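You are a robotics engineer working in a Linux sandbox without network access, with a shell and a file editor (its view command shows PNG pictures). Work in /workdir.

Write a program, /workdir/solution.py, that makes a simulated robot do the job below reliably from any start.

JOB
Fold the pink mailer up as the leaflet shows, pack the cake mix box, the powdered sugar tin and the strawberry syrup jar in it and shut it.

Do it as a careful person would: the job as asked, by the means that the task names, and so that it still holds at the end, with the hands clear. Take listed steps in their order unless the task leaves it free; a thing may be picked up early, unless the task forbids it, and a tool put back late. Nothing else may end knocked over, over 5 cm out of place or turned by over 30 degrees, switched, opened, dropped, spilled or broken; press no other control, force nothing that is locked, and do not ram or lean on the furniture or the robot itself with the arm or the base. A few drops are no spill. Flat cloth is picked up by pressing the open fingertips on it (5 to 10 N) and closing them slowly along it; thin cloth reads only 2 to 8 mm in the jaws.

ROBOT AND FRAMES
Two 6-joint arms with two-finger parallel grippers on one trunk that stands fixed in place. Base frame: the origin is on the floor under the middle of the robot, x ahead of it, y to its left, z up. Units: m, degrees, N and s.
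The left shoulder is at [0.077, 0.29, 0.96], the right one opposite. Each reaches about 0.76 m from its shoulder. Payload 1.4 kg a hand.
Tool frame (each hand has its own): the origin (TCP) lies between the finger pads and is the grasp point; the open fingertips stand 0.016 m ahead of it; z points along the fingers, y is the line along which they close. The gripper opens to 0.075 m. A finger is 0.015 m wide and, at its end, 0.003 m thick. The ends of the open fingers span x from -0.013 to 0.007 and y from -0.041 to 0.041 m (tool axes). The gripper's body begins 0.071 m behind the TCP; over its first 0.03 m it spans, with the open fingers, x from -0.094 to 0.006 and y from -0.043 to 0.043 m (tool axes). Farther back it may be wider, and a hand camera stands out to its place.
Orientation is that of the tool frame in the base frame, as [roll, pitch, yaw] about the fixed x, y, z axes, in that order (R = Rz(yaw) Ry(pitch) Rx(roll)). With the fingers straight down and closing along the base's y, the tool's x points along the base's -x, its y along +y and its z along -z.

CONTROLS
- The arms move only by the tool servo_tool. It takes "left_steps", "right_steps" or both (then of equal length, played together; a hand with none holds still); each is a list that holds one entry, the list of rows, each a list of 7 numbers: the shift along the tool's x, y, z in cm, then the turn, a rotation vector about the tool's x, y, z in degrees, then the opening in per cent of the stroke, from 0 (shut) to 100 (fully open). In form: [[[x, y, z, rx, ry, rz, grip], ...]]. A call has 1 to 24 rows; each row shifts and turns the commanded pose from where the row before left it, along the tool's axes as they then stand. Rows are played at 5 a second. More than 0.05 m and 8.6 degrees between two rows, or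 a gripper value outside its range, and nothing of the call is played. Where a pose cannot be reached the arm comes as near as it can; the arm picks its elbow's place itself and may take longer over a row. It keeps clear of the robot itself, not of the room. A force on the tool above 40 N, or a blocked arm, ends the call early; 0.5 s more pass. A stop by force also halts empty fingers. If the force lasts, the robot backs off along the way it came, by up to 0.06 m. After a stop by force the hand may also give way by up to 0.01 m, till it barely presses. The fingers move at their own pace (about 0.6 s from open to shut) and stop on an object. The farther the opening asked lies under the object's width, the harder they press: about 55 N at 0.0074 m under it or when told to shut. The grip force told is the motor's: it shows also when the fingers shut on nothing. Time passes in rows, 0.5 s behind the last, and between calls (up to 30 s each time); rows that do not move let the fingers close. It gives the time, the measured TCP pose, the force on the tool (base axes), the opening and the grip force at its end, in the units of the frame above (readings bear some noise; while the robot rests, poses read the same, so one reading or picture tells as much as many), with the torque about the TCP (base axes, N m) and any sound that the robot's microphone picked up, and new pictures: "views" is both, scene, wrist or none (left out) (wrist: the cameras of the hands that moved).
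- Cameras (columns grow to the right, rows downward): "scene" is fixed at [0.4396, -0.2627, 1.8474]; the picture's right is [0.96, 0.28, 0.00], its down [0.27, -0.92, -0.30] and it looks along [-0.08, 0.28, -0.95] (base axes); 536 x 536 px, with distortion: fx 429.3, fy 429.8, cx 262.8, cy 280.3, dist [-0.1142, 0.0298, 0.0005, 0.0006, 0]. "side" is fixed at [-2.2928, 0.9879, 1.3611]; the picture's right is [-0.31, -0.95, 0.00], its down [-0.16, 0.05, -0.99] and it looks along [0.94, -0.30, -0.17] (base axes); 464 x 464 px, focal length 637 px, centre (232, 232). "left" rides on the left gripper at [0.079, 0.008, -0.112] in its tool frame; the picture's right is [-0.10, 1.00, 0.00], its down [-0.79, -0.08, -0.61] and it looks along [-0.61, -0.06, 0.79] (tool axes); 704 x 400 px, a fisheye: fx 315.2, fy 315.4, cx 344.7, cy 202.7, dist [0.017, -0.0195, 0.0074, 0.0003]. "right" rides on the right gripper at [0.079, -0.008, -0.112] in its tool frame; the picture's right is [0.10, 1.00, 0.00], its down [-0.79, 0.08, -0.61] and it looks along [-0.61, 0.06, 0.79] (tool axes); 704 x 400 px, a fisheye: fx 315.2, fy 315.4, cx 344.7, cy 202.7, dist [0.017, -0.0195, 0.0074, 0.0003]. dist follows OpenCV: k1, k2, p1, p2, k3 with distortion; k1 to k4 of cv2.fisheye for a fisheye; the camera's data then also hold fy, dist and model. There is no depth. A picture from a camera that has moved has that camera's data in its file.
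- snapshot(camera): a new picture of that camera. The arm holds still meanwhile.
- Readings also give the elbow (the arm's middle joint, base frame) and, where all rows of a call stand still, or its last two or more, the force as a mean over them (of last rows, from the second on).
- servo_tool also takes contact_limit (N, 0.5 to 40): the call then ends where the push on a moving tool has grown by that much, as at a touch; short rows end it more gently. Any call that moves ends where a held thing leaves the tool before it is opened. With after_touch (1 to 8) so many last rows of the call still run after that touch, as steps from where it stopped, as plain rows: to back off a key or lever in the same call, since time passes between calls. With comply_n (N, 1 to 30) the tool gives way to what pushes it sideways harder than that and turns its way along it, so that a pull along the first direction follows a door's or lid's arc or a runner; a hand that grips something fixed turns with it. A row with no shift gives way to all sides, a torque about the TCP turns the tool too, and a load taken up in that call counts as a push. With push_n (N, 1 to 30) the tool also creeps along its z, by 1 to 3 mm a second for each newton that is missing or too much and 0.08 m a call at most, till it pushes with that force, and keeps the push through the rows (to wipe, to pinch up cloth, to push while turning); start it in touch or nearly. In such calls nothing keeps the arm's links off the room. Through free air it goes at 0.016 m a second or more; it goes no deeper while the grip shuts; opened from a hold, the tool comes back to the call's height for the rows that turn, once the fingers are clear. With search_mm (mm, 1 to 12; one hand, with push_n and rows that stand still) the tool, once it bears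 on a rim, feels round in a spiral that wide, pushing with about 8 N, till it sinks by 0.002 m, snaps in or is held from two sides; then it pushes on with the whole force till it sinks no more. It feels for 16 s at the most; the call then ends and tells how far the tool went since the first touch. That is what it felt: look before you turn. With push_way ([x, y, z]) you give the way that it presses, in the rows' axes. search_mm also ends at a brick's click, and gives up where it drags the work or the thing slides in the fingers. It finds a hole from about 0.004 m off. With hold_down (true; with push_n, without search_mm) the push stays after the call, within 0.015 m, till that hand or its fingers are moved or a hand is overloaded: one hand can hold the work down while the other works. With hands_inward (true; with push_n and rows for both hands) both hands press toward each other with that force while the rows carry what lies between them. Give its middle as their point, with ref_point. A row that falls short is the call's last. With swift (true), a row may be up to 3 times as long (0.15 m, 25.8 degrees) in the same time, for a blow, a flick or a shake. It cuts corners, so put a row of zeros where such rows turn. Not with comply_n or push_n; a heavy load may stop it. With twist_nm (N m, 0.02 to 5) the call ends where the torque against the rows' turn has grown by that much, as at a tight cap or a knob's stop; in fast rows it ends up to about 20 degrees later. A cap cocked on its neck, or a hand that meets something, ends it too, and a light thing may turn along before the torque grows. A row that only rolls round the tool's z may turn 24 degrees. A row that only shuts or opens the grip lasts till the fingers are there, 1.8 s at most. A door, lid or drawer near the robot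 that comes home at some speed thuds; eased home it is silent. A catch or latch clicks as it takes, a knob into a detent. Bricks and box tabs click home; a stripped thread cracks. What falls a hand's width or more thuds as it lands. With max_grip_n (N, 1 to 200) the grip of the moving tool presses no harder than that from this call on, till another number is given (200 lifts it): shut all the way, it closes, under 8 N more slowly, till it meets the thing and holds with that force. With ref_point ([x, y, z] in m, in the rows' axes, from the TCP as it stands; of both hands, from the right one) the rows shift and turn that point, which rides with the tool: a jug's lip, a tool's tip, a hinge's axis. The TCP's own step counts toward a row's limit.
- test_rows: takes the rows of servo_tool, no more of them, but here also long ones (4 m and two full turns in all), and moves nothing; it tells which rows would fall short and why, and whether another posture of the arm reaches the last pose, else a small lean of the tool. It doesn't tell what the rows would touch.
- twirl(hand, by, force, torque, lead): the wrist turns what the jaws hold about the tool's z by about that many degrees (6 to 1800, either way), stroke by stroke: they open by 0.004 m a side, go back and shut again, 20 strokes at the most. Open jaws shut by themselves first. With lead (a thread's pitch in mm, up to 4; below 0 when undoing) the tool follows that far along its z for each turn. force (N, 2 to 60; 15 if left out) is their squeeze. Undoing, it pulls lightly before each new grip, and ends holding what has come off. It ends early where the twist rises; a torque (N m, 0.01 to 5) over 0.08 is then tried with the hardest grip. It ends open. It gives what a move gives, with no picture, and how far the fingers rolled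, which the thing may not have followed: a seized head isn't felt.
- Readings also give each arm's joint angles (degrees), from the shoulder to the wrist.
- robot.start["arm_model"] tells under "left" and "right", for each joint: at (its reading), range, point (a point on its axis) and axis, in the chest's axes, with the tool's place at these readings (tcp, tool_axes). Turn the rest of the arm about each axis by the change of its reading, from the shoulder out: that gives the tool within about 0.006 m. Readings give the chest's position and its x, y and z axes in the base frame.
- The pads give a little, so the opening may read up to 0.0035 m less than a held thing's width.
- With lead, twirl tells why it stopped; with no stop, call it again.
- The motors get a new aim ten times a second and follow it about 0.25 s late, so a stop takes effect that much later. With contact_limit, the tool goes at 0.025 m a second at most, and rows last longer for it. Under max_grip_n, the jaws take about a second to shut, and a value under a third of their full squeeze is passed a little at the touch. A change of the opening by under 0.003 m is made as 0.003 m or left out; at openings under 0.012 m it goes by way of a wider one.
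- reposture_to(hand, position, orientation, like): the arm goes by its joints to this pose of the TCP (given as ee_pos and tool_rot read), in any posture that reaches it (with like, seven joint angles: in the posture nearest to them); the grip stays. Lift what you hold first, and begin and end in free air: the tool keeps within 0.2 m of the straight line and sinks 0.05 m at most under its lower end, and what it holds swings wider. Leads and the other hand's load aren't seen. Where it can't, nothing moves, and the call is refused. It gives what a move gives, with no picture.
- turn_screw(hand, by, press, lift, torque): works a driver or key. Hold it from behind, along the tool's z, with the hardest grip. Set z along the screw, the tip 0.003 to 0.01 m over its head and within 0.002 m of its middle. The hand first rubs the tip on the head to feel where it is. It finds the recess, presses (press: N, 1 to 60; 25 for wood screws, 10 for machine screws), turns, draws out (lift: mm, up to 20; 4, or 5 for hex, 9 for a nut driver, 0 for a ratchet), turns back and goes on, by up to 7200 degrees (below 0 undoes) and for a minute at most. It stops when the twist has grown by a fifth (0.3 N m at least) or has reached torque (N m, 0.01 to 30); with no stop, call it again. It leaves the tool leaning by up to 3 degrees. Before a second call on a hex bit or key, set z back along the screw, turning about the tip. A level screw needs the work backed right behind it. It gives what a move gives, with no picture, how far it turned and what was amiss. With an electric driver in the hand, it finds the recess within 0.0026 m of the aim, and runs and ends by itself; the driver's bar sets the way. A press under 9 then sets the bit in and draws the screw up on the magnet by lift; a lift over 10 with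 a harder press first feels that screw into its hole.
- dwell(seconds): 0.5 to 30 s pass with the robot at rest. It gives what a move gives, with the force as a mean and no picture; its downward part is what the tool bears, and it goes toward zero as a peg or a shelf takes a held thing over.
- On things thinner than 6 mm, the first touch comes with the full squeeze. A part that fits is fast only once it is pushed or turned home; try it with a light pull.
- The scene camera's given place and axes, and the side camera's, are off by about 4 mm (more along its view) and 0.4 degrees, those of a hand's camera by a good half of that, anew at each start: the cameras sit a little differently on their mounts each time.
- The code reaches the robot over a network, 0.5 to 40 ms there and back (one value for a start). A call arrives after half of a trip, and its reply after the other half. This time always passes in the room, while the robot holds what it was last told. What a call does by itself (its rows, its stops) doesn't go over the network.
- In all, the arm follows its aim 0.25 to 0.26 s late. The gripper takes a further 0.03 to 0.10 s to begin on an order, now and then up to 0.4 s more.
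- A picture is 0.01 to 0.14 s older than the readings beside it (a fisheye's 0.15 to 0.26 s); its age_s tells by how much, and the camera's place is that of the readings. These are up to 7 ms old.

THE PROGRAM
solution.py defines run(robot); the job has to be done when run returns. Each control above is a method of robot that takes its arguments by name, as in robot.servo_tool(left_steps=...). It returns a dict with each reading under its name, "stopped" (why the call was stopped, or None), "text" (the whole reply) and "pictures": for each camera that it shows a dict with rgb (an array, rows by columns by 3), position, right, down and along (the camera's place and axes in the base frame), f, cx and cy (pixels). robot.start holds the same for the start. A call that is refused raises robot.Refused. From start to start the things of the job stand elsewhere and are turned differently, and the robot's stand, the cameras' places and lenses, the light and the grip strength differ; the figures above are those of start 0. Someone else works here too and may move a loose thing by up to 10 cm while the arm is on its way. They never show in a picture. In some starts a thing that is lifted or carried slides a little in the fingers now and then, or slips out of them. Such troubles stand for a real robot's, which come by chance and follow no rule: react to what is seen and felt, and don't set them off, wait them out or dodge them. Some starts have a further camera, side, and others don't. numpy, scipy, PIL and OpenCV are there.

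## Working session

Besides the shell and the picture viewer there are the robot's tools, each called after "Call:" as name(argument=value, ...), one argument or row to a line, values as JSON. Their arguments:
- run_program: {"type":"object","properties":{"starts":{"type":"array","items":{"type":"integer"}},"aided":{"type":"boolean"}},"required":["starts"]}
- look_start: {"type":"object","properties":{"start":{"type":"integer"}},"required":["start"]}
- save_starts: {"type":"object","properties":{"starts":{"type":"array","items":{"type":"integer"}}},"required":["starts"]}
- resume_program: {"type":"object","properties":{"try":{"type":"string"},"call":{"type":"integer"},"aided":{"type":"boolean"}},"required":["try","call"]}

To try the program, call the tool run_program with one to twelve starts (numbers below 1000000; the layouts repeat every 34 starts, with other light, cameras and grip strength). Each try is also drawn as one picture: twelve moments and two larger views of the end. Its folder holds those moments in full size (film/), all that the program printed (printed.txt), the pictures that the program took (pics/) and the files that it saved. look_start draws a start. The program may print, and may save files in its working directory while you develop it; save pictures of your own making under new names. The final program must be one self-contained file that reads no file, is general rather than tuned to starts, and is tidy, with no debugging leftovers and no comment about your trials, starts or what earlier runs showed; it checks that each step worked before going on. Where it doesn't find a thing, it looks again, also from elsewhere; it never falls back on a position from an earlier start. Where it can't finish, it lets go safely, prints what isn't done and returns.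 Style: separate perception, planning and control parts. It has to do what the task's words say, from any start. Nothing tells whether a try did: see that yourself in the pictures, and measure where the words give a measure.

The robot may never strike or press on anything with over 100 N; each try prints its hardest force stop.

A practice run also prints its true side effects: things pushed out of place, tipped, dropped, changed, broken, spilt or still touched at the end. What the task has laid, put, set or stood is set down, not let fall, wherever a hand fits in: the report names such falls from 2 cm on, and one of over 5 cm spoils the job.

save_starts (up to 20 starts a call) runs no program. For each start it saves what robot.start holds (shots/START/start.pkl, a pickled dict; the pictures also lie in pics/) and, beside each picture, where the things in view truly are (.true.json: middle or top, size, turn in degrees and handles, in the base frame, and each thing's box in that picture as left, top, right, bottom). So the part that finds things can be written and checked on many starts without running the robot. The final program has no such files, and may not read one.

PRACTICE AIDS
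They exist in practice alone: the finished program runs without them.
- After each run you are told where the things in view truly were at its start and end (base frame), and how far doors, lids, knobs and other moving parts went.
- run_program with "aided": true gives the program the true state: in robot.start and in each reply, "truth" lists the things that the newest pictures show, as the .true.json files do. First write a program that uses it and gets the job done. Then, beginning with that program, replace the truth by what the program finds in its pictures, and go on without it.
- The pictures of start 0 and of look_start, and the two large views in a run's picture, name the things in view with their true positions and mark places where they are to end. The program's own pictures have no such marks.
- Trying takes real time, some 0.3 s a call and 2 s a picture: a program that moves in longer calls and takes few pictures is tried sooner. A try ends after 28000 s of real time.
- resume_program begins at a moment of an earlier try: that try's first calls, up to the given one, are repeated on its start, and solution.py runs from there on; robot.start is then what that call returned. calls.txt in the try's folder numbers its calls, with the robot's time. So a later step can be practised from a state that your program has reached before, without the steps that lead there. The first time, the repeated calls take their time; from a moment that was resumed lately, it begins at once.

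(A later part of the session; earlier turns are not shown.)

```bash
cd /workdir && cat src/d_perception.py
```

```text
# ---------------------------------------------------------------------------------------------
# Perception: pictures
# ---------------------------------------------------------------------------------------------

def ramp(value, low, high):
    return np.clip((value - low) / (high - low), 0, 1)


def unit(vectors):
    return vectors / (np.linalg.norm(vectors, axis=-1, keepdims=True) + 1e-9)


def read_map(image, pixels):
    """An image's values at pixels (any shape); 0 outside of it."""
    flat = np.resize(pixels.astype(np.float32), (-(-pixels[..., 0].size // 1000), 1000, 2))
    values = cv2.remap(image, flat, None, cv2.INTER_LINEAR).reshape(-1, *image.shape[2:])
    return values[:pixels[..., 0].size].reshape(*pixels.shape[:-1], *image.shape[2:])


def find_grey(tints, start=None):
    """The tint (log of red and of blue over green) of the grey table and walls."""
    if start is None:
        magenta = tints @ (1, 0.8)
        start = np.median(tints[magenta < np.percentile(magenta, 40)], axis=0)
    for _ in range(3):
        near = np.linalg.norm(tints - start, axis=1) < 0.06
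        if near.mean() > 0.03:
            start = np.median(tints[near], axis=0)
    return start


TINTS = {'white': (0, 0, .07), 'blue': (-.22, .16, .1), 'cream': (.06, -.17, .07), 'wood': (.23, -.47, .13),
         'gold': (.19, -.8, .13), 'red': (1.1, -.1, .38)}        # against the table's grey, and how widely they vary


class View:
    """A picture from a hand's camera, with the arm's readings and the maps that are made from it."""

    def __init__(self, picture, arm, other, grey=None):
        self.arm, self.q, self.width = arm, arm.q - arm.slack, arm.width
        u, _, vt = np.linalg.svd(np.array([picture[axis] for axis in ('right', 'down', 'along')]).T)
        self.mount = inverse(forward(arm.hand, arm.q)) @ frame(u @ vt, 1000 * np.array(picture['position']))
        self.focal, self.centre = np.array([picture['f'], picture['fy']]), np.array([picture['cx'], picture['cy']])
        self.lens = np.r_[np.array(picture['dist'])[::-1], 1]
        rgb = cv2.GaussianBlur(picture['rgb'].astype(np.float32), (0, 0), 0.8) + 2
        self.free = self._unhidden(rgb.shape[:2], other)
        shown = (rgb[self.free > 0] if self.free.mean() > 0.02 else rgb.reshape(-1, 3))[::7]
        level = np.percentile(shown.max(-1), 80)
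        bright = shown[shown[:, 1] >= 0.4 * np.percentile(shown[:, 1], 80)]
        self.grey = find_grey(np.log(bright[:, ::2] / bright[:, 1:2]), grey)
        self.rgb = rgb / (level * np.exp([self.grey[0], 0, self.grey[1]])).astype(np.float32)
        red, green, blue = self.rgb.transpose(2, 0, 1)
        magenta = np.maximum(red - green + 0.8 * (blue - green), 0)
        self.pink = ramp(magenta / (red + 0.15), 0.07, 0.19) * ramp(blue / green, 0.92, 1.0) * ramp(red / green, 3.2, 2.4)
        self.contrast = magenta / np.maximum(cv2.dilate(magenta, np.ones((9, 9))), 0.08)

    def _unhidden(self, shape, other):
        """1 where the picture shows the room, 0 where the lens ends or the robot is in the way."""
        free = np.zeros(shape, np.float32)
        cv2.circle(free, (shape[1] // 2, shape[0] // 2), shape[1] // 2 - 12, 1, -1)
        for arm in (self.arm, other):
            for part in np.split(hand_points(arm.width), [len(FINGER), 2 * len(FINGER)]) + [arm.load]:
                self._blank(free, apply(arm.pose(), part))
        body = balls(links(other.hand, other.q + other.offsets), other.width) + other.base_error
        local = apply(inverse(self.camera()), np.vstack([body, PLATE[:, :3]]))
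        for centre, far, radius in zip(self.project(local), np.linalg.norm(local, axis=1), np.r_[RADII, PLATE[:, 3]]):
            cv2.circle(free, tuple(centre.astype(int).tolist()), int(self.focal[0] * (radius + 6) / far), 0, -1)
        return free

    def _blank(self, free, points):
        local = apply(inverse(self.camera()), points)
        if (local[:, 2] > 0).any():
            hull = cv2.convexHull(self.project(local[local[:, 2] > 0]).astype(np.int32))
            cv2.fillConvexPoly(free, hull, 0)
            cv2.polylines(free, [hull], True, 0, 24)

    def without(self, mailer):
        """The same view, with the mailer blanked out."""
        view = copy(self)
        view.free = self.free.copy()
        for k, F in enumerate(mailer.frames().values()):
            view._blank(view.free, apply(F, RIM_POINT[RIM_PANEL == k]))
        return view

    def camera(self, errors=None):
        errors = self.arm.errors if errors is None else errors
        return self.arm.pose_at(self.q, errors) @ self.mount @ frame(turn(errors[12:]), errors[9:12])

    def project(self, local):
        """Pixels of points that are given in the camera's frame."""
        radius = np.hypot(local[..., 0], local[..., 1]) + 1e-9
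        angle = np.arctan2(radius, local[..., 2])
        bent = angle * np.polyval(self.lens, np.minimum(angle, 1.3) ** 2)
        return local[..., :2] * (bent / radius)[..., None] * self.focal + self.centre

    def pixels(self, points):
        return self.project(apply(inverse(self.camera()), points))

    def colour(self, name):
        """How well each pixel fits a colour."""
        if name == 'pink':
            return self.pink * self.free
        red, blue, spread = TINTS[name]
        off = np.log(self.rgb[..., ::2] / self.rgb[..., 1:2]) - np.float32([red, blue])
        return np.exp(-0.5 * (off ** 2).sum(-1) / spread ** 2) * self.free


# ---------------------------------------------------------------------------------------------
# Perception: the mailer and the arms' errors
# ---------------------------------------------------------------------------------------------

def _rim(spacing=6):
    """Points along the panels' outlines: panel, place, direction, and whether the card is cut there."""
    rows = []
    for k, (name, panel) in enumerate(PANELS.items()):
        joined = [np.float32(p.outline) for n, p in PANELS.items() if p.parent == name or n == panel.parent]
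        corners = np.array(panel.outline, float)
        corners = corners if cv2.contourArea(np.float32(corners), True) > 0 else corners[::-1]
        for a, b in zip(corners, np.roll(corners, -1, 0)):
            count, along = int(np.linalg.norm(b - a) / spacing - 0.4), unit(b - a)
            for point in np.linspace(a, b, count + 2)[1:-1]:
                beyond = tuple(point + (along[1], -along[0]))
                rows.append((k, *point, *along, all(cv2.pointPolygonTest(o, beyond, False) < 0 for o in joined)))
    rows = np.array(rows)
    return (rows[:, 0].astype(int), np.c_[rows[:, 1:3], np.full(len(rows), CARD / 2)],
            np.c_[rows[:, 3:5], np.zeros(len(rows))], rows[:, 5] > 0)


RIM_PANEL, RIM_POINT, RIM_ALONG, RIM_CUT = _rim()
SLABS = np.array([np.vstack([np.insert(lines, 2, 0, axis=1), (0, 0, -1, 0), (0, 0, 1, -CARD)]) for lines in EDGES])


def cast(frames, eye, points):
    """How far the rays from the eye through the points go till they meet each panel; inf where they miss it."""
    normals = SLABS[..., :3] @ frames[:, :3, :3].transpose(0, 2, 1)
    height = np.einsum('kpi,ki->kp', normals, eye - frames[:, :3, 3]) + SLABS[..., 3]
    slope = normals @ unit(points - eye).T + 1e-12
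    far = -height[..., None] / slope
    enter, leave = np.where(slope < 0, far, 0).max(1), np.where(slope > 0, far, np.inf).min(1)
    return np.where(enter < leave, enter, np.inf)


class Outline:
    """The points of the mailer's rim where a view should show pink end: at a step to some other colour,
    or at the thin grey band of a cut edge in front of more pink."""

    def __init__(self, view, mailer, camera, panels=None):
        frames, eye = np.array(list(mailer.frames().values())), camera[:3, 3]
        points = np.einsum('kij,kj->ki', frames[RIM_PANEL, :3, :3], RIM_POINT) + frames[RIM_PANEL, :3, 3]
        seen = read_map(view.free, view.project(apply(inverse(camera), points))) > 0.99
        index = np.flatnonzero(seen & (True if panels is None else np.isin(RIM_PANEL, panels)))
        points, panel, R = points[index], RIM_PANEL[index], frames[RIM_PANEL[index], :3, :3]
        along, up, ray = np.einsum('kij,kj->ki', R, RIM_ALONG[index]), R[:, :, 2], unit(points - eye)
        out, across, far = np.cross(along, up), np.cross(along, ray), np.linalg.norm(points - eye, axis=1)
        steep = np.linalg.norm(across, axis=1) > 0.3
        across = unit(across) * np.sign((across * out).sum(1))[:, None]
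        pixel, half = far / view.focal[0], np.abs((up * across).sum(1)) * CARD / 2
        aside = across * (half + 3.5 * pixel)[:, None]
        middle, inside, beyond = np.split(cast(frames, eye, np.vstack([points, points - aside, points + aside])), 3, axis=1)
        middle[panel, np.arange(len(panel))] = np.inf
        backed, cut = np.isfinite(beyond.min(0)), RIM_CUT[index] & ((out * ray).sum(1) < 0)
        usable = (steep & (middle.min(0) > far - 5) & np.isfinite(inside.min(0)) & (far > 50) &
                  (~backed | (cut & (half > 0.8 * pixel) & (beyond.min(0) > far - 5))))
        band = backed & (half < 3 * pixel)
        points = points + across * (half * np.where(band, 0, np.where(cut, -1, 1)))[:, None]
        self.view, self.panel, self.band = view, panel[usable], band[usable]
        self.pixel, self.half = pixel[usable], (half / pixel)[usable]
        self.local = np.einsum('kji,kj->ki', R, points - frames[panel, :3, 3])[usable]
        self.at = self.pixels(mailer, camera)
        tangent = unit(view.project(apply(inverse(camera), (points + along)[usable])) - self.at)[:, ::-1] * (1, -1)
        outward = view.project(apply(inverse(camera), (points + across)[usable])) - self.at
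        self.normal = tangent * np.sign((tangent * outward).sum(1))[:, None]

    def pixels(self, mailer, camera):
        frames = (inverse(camera) @ np.array(list(mailer.frames().values())))[self.panel]
        return self.view.project(np.einsum('kij,kj->ki', frames[:, :3, :3], self.local) + frames[:, :3, 3])

    def responses(self, reach):
        """For each point and each whole offset along its normal, how much the picture there looks as it should."""
        line = self.at[:, None] + self.normal[:, None] * np.arange(-reach, reach + 1)[:, None]

        def beside(image, offset):
            return read_map(image, line + (self.normal * np.reshape(offset, (-1, 1)))[:, None])

        view, wide = self.view, self.half + 2.5
        step = (beside(view.contrast, -2) - beside(view.contrast, 2)) * (1 - 0.9 * beside(view.pink, 3.5))
        band = 1.4 * (np.minimum(beside(view.contrast, -wide), beside(view.contrast, wide)) - beside(view.contrast, 0))
        return np.where(self.band[:, None], band, step) * ramp(beside(view.pink, -wide - 1), 0, 0.6) * beside(view.free, 2)

    def candidates(self, reach, count=4):
        """Offsets of the strongest edges along each normal, and their strengths."""
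        r = self.responses(reach)
        before, here, after = r[:, :-2], r[:, 1:-1], r[:, 2:]
        peaks = np.where((here >= before) & (here > after) & (here > 0.22), np.minimum(here / 0.6, 1), 0)
        offsets = np.arange(1 - reach, reach) + np.clip(0.5 * (after - before) / (2 * here - before - after + 1e-6), -.5, .5)
        best = np.argsort(-peaks * (1 - 0.3 * np.abs(offsets) / reach), axis=1)[:, :count]
        return np.take_along_axis(offsets, best, 1), np.take_along_axis(peaks, best, 1)

    def found(self):
        """For each point, whether its edge shows within a few pixels."""
        return self.responses(3).max(1) > 0.22 if len(self.at) else np.zeros(0, bool)


def match_edges(slopes, offsets, strengths, noise, cov, prior, starts):
    """The change of state that best lays points onto their candidate edges, and the information that these
    give. `prior` is the change that is expected beforehand, `cov` its covariance."""
    kinship, stray = 6, 0.15        # so many neighbouring points tell as much as a single one would
    firm, spread = np.linalg.inv(cov), np.sqrt(np.einsum('ij,ij->i', slopes @ cov, slopes))
    results = []
    for change, widest in starts:
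        for scale in widest * np.array([1, .7, .5, .35, .25, .17, .11, .07, .04, 0, 0]):
            window = np.hypot(scale * spread, 1.6 * noise)
            likely = strengths * np.exp(-0.5 * ((offsets - (slopes @ change)[:, None]) / window[:, None]) ** 2)
            total = likely.sum(1)
            weight = total / (total + stray) / (noise ** 2 + (0.3 * scale * spread) ** 2) / kinship
            information = slopes.T @ (slopes * weight[:, None])
            change = np.linalg.solve(firm + information, firm @ prior + slopes.T @ (weight * (likely * offsets).sum(1) / (total + 1e-12)))
        worth = np.log1p(total / stray).sum() / kinship - 0.5 * (change - prior) @ firm @ (change - prior)
        results.append((worth, change, information))
    return max(results, key=lambda r: r[0])[1:]


def climb(scores, places, spreads, random, kept=40):
    """The place with the highest score: the best ones of `places` each wander uphill, in ever shorter steps."""
    places = places[np.argsort(-scores(places))[:kept]]
    for spread in spreads:
        tried = places[:, None] + random.normal(0, 1, (len(places), 20, 3)) * spread * (np.arange(20) > 0)[:, None]
        values = scores(tried.reshape(-1, 3)).reshape(-1, 20)
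        places = tried[np.arange(len(tried)), values.argmax(1)]
    return places[values.max(1).argmax()]


def family(name):
    """Indices of a panel and of all that hang on it."""
    return [NAMES.index(name)] + [k for child, p in PANELS.items() if p.parent == name for k in family(child)]


ARM_DOUBT = np.r_[np.radians([3.5] * 6), [15] * 3, [1.8] * 3, [.25] * 3]
ARM_DRIFT = np.r_[np.radians([.03, .05, .05, .08, .08, .08]), [.15] * 3, [.02] * 3, [.005] * 3]


class Tracker:
    """Keeps the mailer's place, its creases' angles and the errors of both arms in one estimate with a
    covariance, and corrects it by the edges that the hands' cameras show."""

    ERRORS = {hand: slice(len(NAMES) + 2 + 15 * k, len(NAMES) + 17 + 15 * k) for k, hand in enumerate(HANDS)}
    NUDGE = np.r_[.1, .1, .02, [.1] * (len(NAMES) - 1), ARM_DOUBT / 200, ARM_DOUBT / 200]

    def __init__(self):
        self.state = np.r_[350, 0, -90, np.zeros(len(NAMES) + 29)]
        self.cov = np.diag(np.r_[20, 20, 4, [.3] * (len(NAMES) - 1), ARM_DOUBT, ARM_DOUBT] ** 2)
        self.random = np.random.default_rng(0)

    def mailer(self, state=None):
        state = self.state if state is None else state
        return Mailer(frame(rz(state[2]), (*state[:2], TABLE)), dict(zip(NAMES[1:], state[3:])))

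    def camera(self, view, state=None):
        return view.camera((self.state if state is None else state)[self.ERRORS[view.arm.hand]])

    def outline(self, view, panels=None, state=None):
        return Outline(view, self.mailer(state), self.camera(view, state), panels)

    def shaken(self, shift_by, turn_by, bend_by=0.0, pose=None):
        """Allows for the mailer having been pushed, to about `pose` if that is given."""
        if pose is not None:
            self.state[:3] = *pose[:2, 3], heading(pose)
        doubt = np.r_[shift_by, shift_by, turn_by, [bend_by] * (len(NAMES) - 1)]
        self.cov[np.diag_indices(len(doubt))] += doubt ** 2

    def bent(self, name, angle, doubt):
        """Forgets what was known of a crease, and expects it at this angle."""
        k = 2 + NAMES.index(name)
        self.cov[k] = self.cov[:, k] = 0
        self.state[k], self.cov[k, k] = angle, doubt ** 2

    def anchor(self):
        """Ties the room's frame to the left arm's foot, so that it cannot drift from under what was found in it."""
        k = np.array([0, 6, 7])
        ties = self.ERRORS['left'].start + k
        self.cov -= self.cov[:, ties] @ np.linalg.solve(self.cov[np.ix_(ties, ties)] + np.diag(ARM_DRIFT[k] ** 2), self.cov[ties])

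    def fit(self, views, guess, prior, cov):
        """The state and covariance that the views lead to from a prior, searched from `guess`."""
        state, information = guess.copy(), 0
        for widest, tries, reach in ((1, 8, 50), (0.5, 3, 25), (0.15, 0, 10), (0.03, 0, 6)):
            outlines = [o for o in (self.outline(view, None, state) for view in views) if len(o.at)]
            if not outlines:
                break
            nudged = [(s, self.mailer(s)) for s in state + np.diag(self.NUDGE)]
            slopes = np.hstack([[((o.pixels(mailer, self.camera(o.view, s)) - o.at) * o.normal).sum(1) for s, mailer in nudged]
                                for o in outlines]).T / self.NUDGE
            offsets, strengths = map(np.vstack, zip(*[o.candidates(reach) for o in outlines]))
            noise = np.hypot(0.7, 0.5 / np.concatenate([o.pixel for o in outlines]))
            starts = [(0 * state, widest), (0 * state, widest / 3)]
            starts += [(widest * change, widest / 2) for change in self.random.multivariate_normal(0 * state, cov, tries)]
            change, information = match_edges(slopes, offsets, strengths, noise, cov, prior - state, starts)
            state += change
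        cov = np.linalg.inv(np.linalg.inv(cov) + information)
        return state, (cov + cov.T) / 2

    def correct(self, views, loose=(), reach=130, spin=35):
        """Takes in what the views show, and tells whether the mailer was made out in them. The `loose`
        creases may stand at any angle; if need be, the mailer is sought up to `reach` and `spin` away."""
        for view in views:
            k = np.arange(len(self.cov))[self.ERRORS[view.arm.hand]]
            self.cov[k, k] += ARM_DRIFT ** 2
        results = []
        for attempt in range(7):
            prior, cov = self.state.copy(), self.cov.copy()
            guess = self.random.multivariate_normal(prior, cov * (attempt > 0))
            if attempt % 2:
                guess = prior = self.search(views[attempt // 2:][:1] or views, reach, spin)
                cov[:3, :3] += np.diag([25, 25, 6]) ** 2
            state, after = self.fit(views, guess, prior, cov)
            for name in loose:
                k, angle = 2 + NAMES.index(name), self.scan(views, name, state)
                if abs(angle - state[k]) > 5:
                    state[k] = prior[k] = angle
                    state, after = self.fit(views, state, prior, cov)
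            found, due = np.transpose([self.support([view], None, state) for view in views])
            results.append(((found - 0.55 * due).sum() - 10 * (attempt % 2), ((found + 8) / (due + 8)).min(), found.sum(), state, after))
            _, share, count, state, after = max(results, key=lambda r: r[0])
            if count > 40 and share > (0.85 if attempt < 2 else 0.75):
                break
        if count > 30 and share > 0.62:
            self.state, self.cov = state, after
            return True
        return False

    def support(self, views, panels=None, state=None):
        """How many points of these panels' rims show where they should, and how many should."""
        found = np.concatenate([self.outline(view, panels, state).found() for view in views])
        return found.sum(), len(found)

    def scan(self, views, name, state):
        """The angle of a crease at which most of its panels' edges show, all else being as in `state`."""
        k, panels, angles = 2 + NAMES.index(name), family(name), np.arange(-80, 181, 3.)
        scores = []
        for angle in angles:
            found, due = self.support(views, panels, np.r_[state[:k], angle, state[k + 1:]])
            scores.append(found - 0.4 * due - 0.03 * abs(angle - self.state[k]))
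        return angles[np.argmax(scores)]

    def search(self, views, reach, spin):
        """The state in which the mailer best covers what is pink, up to `reach` and `spin` from where it was."""
        mailer = self.mailer()
        frames = np.array(list(mailer.frames().values()))
        grid = np.array(list(product(range(-300, 301, 24), range(-180, 381, 24), [0])), float)
        card = np.vstack([apply(F, grid[outside(grid, lines) < -4]) for F, lines in zip(frames, EDGES)])
        table = apply(mailer.pose, grid)
        table = table[cdist(table, card).min(1) < 60]
        marks = []
        for view in views:
            bare = np.isinf(cast(frames, self.camera(view)[:3, 3], table).min(0))
            signs = np.r_[np.ones(len(card)), -np.ones(bare.sum()) * 0.7]
            marks.append((apply(inverse(mailer.pose), np.vstack([card, table[bare]])), signs,
                          cv2.blur((2 * view.pink - 1) * view.free, (7, 7))))

        def scores(places):
            total = 0
            for view, (points, signs, image) in zip(views, marks):
                total = total + read_map(image, view.project(carried(inverse(self.camera(view)) @ poses_of(places, TABLE), points))) @ signs
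            return total

        places = self.state[:3] + self.random.uniform(-1, 1, (int(8 * reach + 25 * spin), 3)) * (reach, reach, spin)
        return np.r_[climb(scores, places, np.outer((25, 15, 8, 4), (1, 1, 0.3)), self.random), self.state[3:]]


# ---------------------------------------------------------------------------------------------
# Perception: the goods, their board and the leaflet
# ---------------------------------------------------------------------------------------------

def marks_of(block):
    """What a thing looks like: (colour, weight, points, their normals), in its own frame."""
    x, y, height = block.size
    top = np.array(list(product(np.linspace(-.4, .4, 5) * x, np.linspace(-.4, .4, 7) * y, [height])))
    top = top[outside(top, block.edges) < -4]
    rim, normals = block.ring(height)
    around, up = rim + 8 * normals, np.array([[0, 0, 1.]])

    def sides(*heights):
        return np.vstack([block.ring(z)[0] for z in heights]), np.vstack([normals] * len(heights))

    def printed(xs, ys):
        return apply(SHEET, list(product(xs, ys, [0]))), SHEET[None, :3, 2]

    return {'leaflet': [('pink', 1.3, *printed(np.add.outer((-135, 0, 135), (-35, 0, 35)).ravel(), (42, 68))),
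                        ('pink', 1, *printed((-135, 0, 135), (135, 155, 230))),
                        ('pink', -1.5, *printed((-290, -250, -205, -68, 68, 205, 250, 290), (40, 70, 145, 230))),
                        ('pink', -1.5, *printed(range(-180, 181, 45), (-45, -15, 8, 103)))],
            'board': [('wood', 1.4, top, up), ('wood', 1, rim - 8 * normals, up), ('wood', -1.2, around, up)],
            'tin': [('white', 0.5, top, up), ('white', -0.5, around, up), ('blue', 2, *sides(6, 14, 22))],
            'jar': [('gold', 1, top, up), ('gold', -0.5, around, up), ('red', 2, *sides(5, 15, 25))],
            'cake': [('cream', 1, top[top[:, 0] < 12], up), ('red', 0.6, top[top[:, 0] > 12], up),
                     ('cream', -0.5, around, up), ('red', 0.8, *sides(6, 22))]}[block.name]


def seen_from(view, poses, points):
    """Points that ride with each of the poses, in a camera's frame."""
    return carried(inverse(view.camera()) @ poses, points)


def find_block(block, views, reach, spin, random):
    """Seeks a thing by its colours round where it was, and then lays its edges onto those in the pictures.
    Gives the thing, and how well the best view shows it there (about 1 if in full)."""
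    z, marks = block.pose[2, 3], marks_of(block)
    maps = [{name: cv2.blur(view.colour(name), (3, 3)) for name in {m[0] for m in marks}} for view in views]

    def likeness(places):
        poses, scores = poses_of(places, z), np.zeros((len(views), len(places)))
        for k, view in enumerate(views):
            for name, weight, points, normals in marks:
                local = seen_from(view, poses, points)
                facing = ((seen_from(view, poses, points + normals) - local) * unit(local)).sum(-1) < -0.15
                scores[k] += weight * (read_map(maps[k][name], view.project(local)) * facing).mean(1) / 1.5
        return scores

    scale = np.array([1, 1, 0 if block.round else 1])
    count = int(np.clip(300 + 60 * reach ** 2 / block.size[0] ** 2 * (1 if block.round else 1 + spin / 30), 0, 6000))
    places = place_of(block.pose) + random.uniform(-1, 1, (count, 3)) * (reach, reach, spin) * scale
    place = climb(lambda p: likeness(p).sum(0), places, np.outer((.3, .12, .05), (block.size[0], block.size[0], 60) * scale), random, 12)
    quality = likeness([place])[:, 0]
    pose = poses_of([place], z)[0]
    sharp = [(view, np.log(view.rgb + 0.08), *edge_pairs(block, view, pose)) for view, q in zip(views, quality) if q > 0.5 * quality.max() and block.name != 'leaflet']

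    def sharpness(places):
        poses, total = poses_of(places, z), 0
        for view, image, one, other in sharp:
            a, b = (view.project(seen_from(view, poses, points)) for points in (one, other))
            step = np.linalg.norm(read_map(image, a) - read_map(image, b), axis=-1)
            total = total + (step / (step + 0.5) * read_map(view.free, a) * read_map(view.free, b)).mean(1)
        return total + 0.3 * likeness(places).sum(0)

    if sharp:
        places = place + random.normal(0, 2.5, (150, 3)) * scale
        place = climb(sharpness, places, np.outer((1, .5, .25), scale), random, 4)
    return block.at(poses_of([place], z)[0]), quality.max()


def edge_pairs(block, view, pose):
    """Pairs of points that a view shows on the two sides of a thing's edges."""
    eye = apply(inverse(pose), view.camera()[:3, 3])
    pairs = []
    for height in [block.size[2], 0] + [LID_FOOT] * (block.name == 'jar'):
        points, normals = block.ring(height)
        rays = points - eye
        across = unit(np.cross(np.cross(normals, (0, 0, 1)), rays)) * 1.3 * np.linalg.norm(rays, axis=1)[:, None] / view.focal[0]
        shown = ((normals * unit(rays)).sum(1) < -0.1) | (height == block.size[2])
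        pairs.append(np.array([points + across, points - across])[:, shown])
    return np.concatenate(pairs, axis=1)
```

```bash
cd /workdir && cat src/e_eyes.py src/f0_planning.py
```

```text
# ---------------------------------------------------------------------------------------------
# Perception: looking
# ---------------------------------------------------------------------------------------------

SURE = 0.5      # the quality from which a thing counts as found


class Eyes:
    """Takes pictures with the hands' cameras, and keeps what the arms and the planner know up to date."""

    def __init__(self, rig, planner):
        self.rig, self.planner, self.tracker = rig, planner, Tracker()
        self.greys = {hand: [] for hand in HANDS}
        self.publish()

    def view(self, hand, picture=None):
        arms, greys = self.rig.arms, self.greys[hand]
        view = View(picture or self.rig.picture(hand), arms[hand], arms[OTHER[hand]], np.median(greys, axis=0) if len(greys) > 4 else None)
        greys += [view.grey] * (len(greys) <= 4)
        return view

    def publish(self):
        for hand, arm in self.rig.arms.items():
            arm.recalibrate(self.tracker.state[Tracker.ERRORS[hand]])
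        self.planner.mailer = self.tracker.mailer()
        for block in self.planner.blocks:
            if block.packed is not None:
                block.pose = self.planner.mailer.pose @ block.packed

    def expect(self, angles, doubt):
        for name, angle in angles.items():
            self.tracker.bent(name, angle, doubt)
        self.publish()

    def pushed(self, shift_by, turn_by, bend_by=0.0, pose=None):
        self.tracker.shaken(shift_by, turn_by, bend_by, pose)
        self.publish()

    def follow(self, views, loose=()):
        """Corrects what is known of the mailer; tells whether the views show it."""
        self.tracker.shaken(0.3, 0.1, 0.1)
        seen = self.tracker.correct(views, loose)
        self.publish()
        return seen

    def discover(self, views):
        """Seeks the flat blank anywhere in front of the robot."""
        self.tracker = Tracker()
        seen = self.tracker.correct(views, (), 350, 180)
        self.publish()
        return seen

    def find(self, block, views, reach, spin):
        """Seeks a thing round where it was; if the views show it, it is noted there. Gives the quality."""
        found, quality = find_block(block, views, reach, spin, self.tracker.random)
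        if quality > SURE:
            block.pose = found.pose
        return quality

    def take_stock(self, views):
        """Seeks the leaflet, the board and the goods on it; gives the names of those that the views do not show."""
        mailer = self.planner.mailer
        leaflet, board = LEAFLET.at(mailer.pose @ shift(y=450)), BOARD.at(BOARD.pose)
        qualities = {leaflet: self.find(leaflet, [view.without(mailer) for view in views], 320, 55), board: self.find(board, views, 400, 90)}
        for good in GOODS:
            good = good.at(board.pose @ shift(z=board.size[2]))
            qualities[good] = self.find(good, views, 130, 180)
        self.planner.blocks = [block for block, quality in qualities.items() if quality > SURE]
        feet = [apply(mailer.pose, RIM_POINT)] + [block.corners() for block in self.planner.blocks]
        self.planner.table = ConvexHull(np.vstack(feet)[:, :2]).equations
        return [block.name for block, quality in qualities.items() if quality <= SURE]
# ---------------------------------------------------------------------------------------------
# Planning: poses, clearance, routes
# ---------------------------------------------------------------------------------------------

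@dataclass
class Way:
    """A waypoint of one hand."""
    pose: np.ndarray
    width: float = 0
    force: np.ndarray = field(default_factory=lambda: np.zeros(3))     # pressed on the world, base axes
    at: np.ndarray = field(default_factory=tip)                        # where it acts, tool frame
    angles: dict = field(default_factory=dict)                         # creases as they then stand
    touch: tuple = ()                                                  # panels that the fingers may meet
    room: float = 12                                                   # the clearance that is ample here
    carry: np.ndarray = field(default_factory=lambda: np.eye(4))       # how the mailer has then been moved

    def moved(self, F, x=0, y=0, z=0):
        """The same waypoint, shifted along the axes of frame F and without force."""
        return replace(self, pose=shift(*F[:3, :3] @ (x, y, z)) @ self.pose, force=np.zeros(3))

    def pressing(self, F, force, at=None):
        return replace(self, force=F[:3, :3] @ np.array(force, float), at=self.at if at is None else at)


def way(F, point, camera, lean=(0, 0), width=0, finger=0, **more):
    """Fingers down at a point of frame F. The camera lies toward the heading `camera`, and the hand's
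    top leans by `lean` toward x and y. `finger` picks the tip that is placed: 1, -1, or 0 for the middle."""
    at = tip(finger * width / 2)
    R = turn((-lean[1], lean[0], 0)) @ rz(camera + 180) @ DOWN
    return Way(F @ frame(R, np.array(point) - R @ at), width, at=at, **more)


class Stance:
    """An arm at a waypoint, with what is needed to measure its clearance."""

    def __init__(self, arm, w):
        q, self.room = arm.joints(w.pose)
        self.pose, self.width, self.load, self.spare = w.pose, w.width, arm.load, max(w.room - 12, 0) / 2
        self.true = balls(links(arm.hand, q + arm.offsets), w.width) + arm.base_error
        if w.force.any():
            q = q + arm.torques(q, w) / STIFFNESS
            self.room = min(self.room, room_of(q) + 2)
        self.read = balls(links(arm.hand, q), w.width)

    def ease(self):
        """Room to the joint limits and to the trunk's plate: 1 is ample, 0 is none."""
        over = np.concatenate([self.read, self.true])[:, ::2] - (160, 868)
        plate = np.where(over.max(1) > 0, np.hypot(*np.maximum(over, 0).T), over.max(1)) - np.tile(RADII, 2)
        return min(self.room / 7, (plate.min() + 4) / 14)

    def clearance(self, mailer, blocks=(), touch=(), wanted=12):
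        """Room to the table, the mailer and the blocks, in parts of what is wanted."""
        hand = hand_points(self.width)
        points = np.vstack([apply(self.pose, np.vstack([hand, self.load])), self.true[HAND_BALLS:]])
        radii = np.r_[np.zeros(len(hand) + len(self.load)), RADII[HAND_BALLS:]]
        frames = np.array(list(mailer.frames().values()) + [b.pose for b in blocks])
        edges = np.concatenate([EDGES] + [[b.edges] for b in blocks])
        middle, half = np.array([(CARD / 2, 0)] * len(EDGES) + [(b.size[2] / 2,) * 2 for b in blocks]).T[:, :, None]
        local = (points - frames[:, None, :3, 3]) @ frames[:, :3, :3]
        beside = (local[..., :2] @ edges[..., :2].transpose(0, 2, 1) + edges[:, None, :, 2]).max(-1)
        gaps = np.hypot(beside.clip(0), (np.abs(local[..., 2] - middle) - half).clip(0)) - radii
        height = points[:, 2] - radii - TABLE - CARD
        if touch:
            fingers = np.arange(len(points)) < (len(hand) if 'palm' in touch else 2 * len(FINGER))
            flat = (frames[:, 2, 2] > 0.99) & (np.abs(frames[:, 2, 3] - TABLE) < 10)
            met = [i for i, name in enumerate(NAMES + [b.name for b in blocks]) if name in touch or (flat[i] and name in PANELS)]
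            gaps[np.ix_(met, fingers)] = np.inf
            height[fingers] += np.where(hand[fingers[:len(hand)], 2] > -20, np.inf, 4)
        return min(gaps.min() - 3, height.min()) / wanted


def arms_gap(one, other):
    """Room between stances of the two arms, as the controller reckons it and as it truly is."""
    least = np.inf
    for side in ('read', 'true'):
        a, b = (np.vstack([getattr(s, side) for s in stances]) for stances in (one, other))
        least = min(least, (cdist(a, b) - np.tile(RADII, len(one))[:, None] - np.tile(RADII, len(other))).min())
    return (least + 3 - one[0].spare - other[0].spare) / 15


PARKED = {hand: way(np.eye(4), (250, 400 * s, 980), 180 + 20 * s) for hand, s in zip(HANDS, SIDES)}


class Option:
    """One way of making a move: its cost, the hand, and how its waypoints follow from the mailer."""

    def __init__(self, cost, hand, make, *args):
        self.cost, self.hand, self.make, self.args = cost, hand, make, args

    def ways(self, mailer):
        return self.make(mailer, *self.args)


@dataclass
class Plan:
    """The options that were chosen, one a hand. Its value is the room that they leave, less their cost."""
    value: float
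    options: tuple = ()

    def ways(self, mailer):
        return {option.hand: option.ways(mailer) for option in self.options}


class Planner:
    """Rates and chooses ways for the arms among the mailer and the blocks."""

    def __init__(self, arms):
        self.arms = arms
        self.mailer = None
        self.blocks = []
        self.table = None       # lines round the part of the table that things were seen to stand on
        self.keeper = None      # the hand that keeps hold of the mailer
        self.floor = -0.6       # the least value of a plan

    def block(self, name):
        return next(b for b in self.blocks if b.name == name)

    def supposing(self, **changes):
        planner = copy(self)
        vars(planner).update(changes)
        return planner

    def rate(self, hand, ways, beat=-np.inf):
        """The least room along the waypoints (1 at most), and their stances. Gives up below `beat`."""
        stances, worst = [], 1.0
        for w in ways:
            stances.append(Stance(self.arms[hand], w))
            worst = min(worst, stances[-1].ease())
            if worst <= beat:
                return worst, stances
        for w, stance in zip(ways, stances):
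            mailer = Mailer(w.carry @ self.mailer.pose, {**self.mailer.angles, **w.angles})
            worst = min(worst, stance.clearance(mailer, self.blocks, w.touch, w.room))
            if worst <= beat:
                break
        return worst, stances

    def best(self, options, beside=(), floor=None, rated=None):
        """The plan of the best option. `beside` are stances of the other arm; `rated` keeps ratings from call to call."""
        plan = Plan(self.floor if floor is None else floor)
        if self.keeper and not beside:
            beside = [Stance(self.arms[self.keeper], self.arms[self.keeper].goal)]
        for option in sorted(options, key=lambda o: o.cost):
            if 1 - option.cost <= plan.value:
                break
            if option.hand == self.keeper:
                continue
            if rated is None:
                room, stances = self.rate(option.hand, option.ways(self.mailer), plan.value + option.cost)
            else:
                if option not in rated:
                    rated[option] = self.rate(option.hand, option.ways(self.mailer), plan.value + option.cost)
                room, stances = rated[option]
            if beside and room - option.cost > plan.value:
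                room = min(room, arms_gap(stances, beside))
            if room - option.cost > plan.value:
                plan = Plan(room - option.cost, (option,))
        return plan

    def best_pair(self, workers, helpers):
        """The plan of the best of the workers' options together with one of the helpers' for the other hand."""
        ranked, rated, plan = [], {}, Plan(self.floor)
        for option in workers:
            room, stances = self.rate(option.hand, option.ways(self.mailer), self.floor + option.cost)
            ranked.append((room - option.cost, option, stances))
        for own, option, stances in sorted(ranked, key=lambda r: -r[0]):
            if own <= plan.value:
                break
            helps = self.best([o for o in helpers if o.hand != option.hand], stances, plan.value, rated)
            if helps.options:
                plan = Plan(min(own, helps.value), (option, *helps.options))
        return plan

    def route(self, goals, attempt=0):
        """Waypoints that take the hands in `goals` there through free air: hand -> list, of equal lengths."""
        rng = np.random.default_rng(attempt)
        for extra, wanted in ((4, 30),) * (attempt > 0) + ((0, 20), (3, 14), (6, 10), (10, 6)):
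            nodes = {hand: self._stops(hand, goals.get(hand), extra, rng) for hand in HANDS}
            legs = {}
            path = self._search(nodes, lambda a, b: self._free(nodes, legs, a, b, wanted))
            if path:
                return {hand: [w for a, b in zip(path, path[1:]) for w in legs[hand, a[k], b[k]][0]]
                        for k, hand in enumerate(HANDS) if hand in goals}
        raise Trouble('no free route for the arms')

    def _stops(self, hand, goal, extra, rng):
        """Joint angles and widths of the start, the goal and places to pass by."""
        arm = self.arms[hand]
        ends = [arm.goal] + ([goal] if goal else [])
        passes = []
        if goal:
            for end in ends:
                passes += [end.moved(np.eye(4), z=60), end.moved(end.pose, z=-60), end.moved(end.pose, z=-50).moved(np.eye(4), z=110)]
            passes.append(replace(PARKED[hand], width=goal.width))
            for k in range(extra):
                near = blend(ends[k % 2].pose, PARKED[hand].pose, rng.uniform(0, 0.7))
                passes.append(Way(shift(*rng.normal((0, 0, 50), 50)) @ near, ends[k % 2].width))
        stops = [(*arm.joints(w.pose), w.width) for w in ends + passes]
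        return [(q, width) for k, (q, room, width) in enumerate(stops) if k < len(ends) or room > 3]

    @staticmethod
    def _search(nodes, free):
        """Shortest path over pairs of stops; legs are tested only when they are about to be used."""
        Q = [np.array([q for q, _ in nodes[hand]]) for hand in HANDS]
        cost = [np.abs((q[:, None] - q) * (1, 1, 1, .6, .6, .4)).max(-1) for q in Q]
        pairs = list(product(*(range(len(q)) for q in Q)))
        goal = tuple(min(1, len(q) - 1) for q in Q)

        def length(a, b):
            parts = [cost[k][a[k], b[k]] for k in (0, 1)]
            return max(parts) + 0.3 * min(parts) + 0.05

        queue, seen = [(0, 0, [(0, 0)])], set()
        while queue:
            _, gone, path = heappop(queue)
            if path[-1] in seen or (len(path) > 1 and not free(*path[-2:])):
                continue
            if path[-1] == goal:
                return path
            seen.add(path[-1])
            for pair in pairs:
                if pair not in seen:
                    far = gone + length(path[-1], pair)
                    heappush(queue, (far + length(pair, goal), far, path + [pair]))
        return None

    def _free(self, nodes, legs, a, b, wanted, count=12):
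        for k, hand in enumerate(HANDS):
            if (hand, a[k], b[k]) not in legs:
                arm, (qa, wa), (qb, wb) = self.arms[hand], nodes[hand][a[k]], nodes[hand][b[k]]
                ways = [Way(arm.pose_at(qa + (qb - qa) * t), wa + (wb - wa) * t) for t in np.linspace(0, 1, count + 1)]
                stances = [Stance(arm, w) for w in ways]
                ok = True
                if a[k] != b[k]:
                    rooms = [min(s.ease() * 2, s.clearance(self.mailer, self.blocks, (), wanted)) for s in stances]
                    ok = self._keeps(rooms, a[k] == 0, b[k] == 1)
                legs[hand, a[k], b[k]] = ways[1:], stances, ok
        (_, left, left_ok), (_, right, right_ok) = (legs[hand, a[k], b[k]] for k, hand in enumerate(HANDS))
        gaps = [arms_gap([one], [other]) * 15 / wanted for one, other in zip(left, right)] if left_ok and right_ok else None
        return bool(gaps) and self._keeps(gaps, a == (0, 0), all(k == min(1, len(nodes[hand]) - 1) for k, hand in zip(b, HANDS)))

    @staticmethod
    def _keeps(rooms, from_start, to_goal):
        """Whether a leg keeps its room; next to the route's ends it may have as little as they have."""
        needed = np.ones(len(rooms))
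        fade = np.linspace(0, 1.5, len(rooms))
        if from_start:
            needed = np.minimum(needed, rooms[0] - 0.1 + fade)
        if to_goal:
            needed = np.minimum(needed, rooms[-1] - 0.1 + fade[::-1])
        return bool((np.array(rooms) >= needed).all())
```

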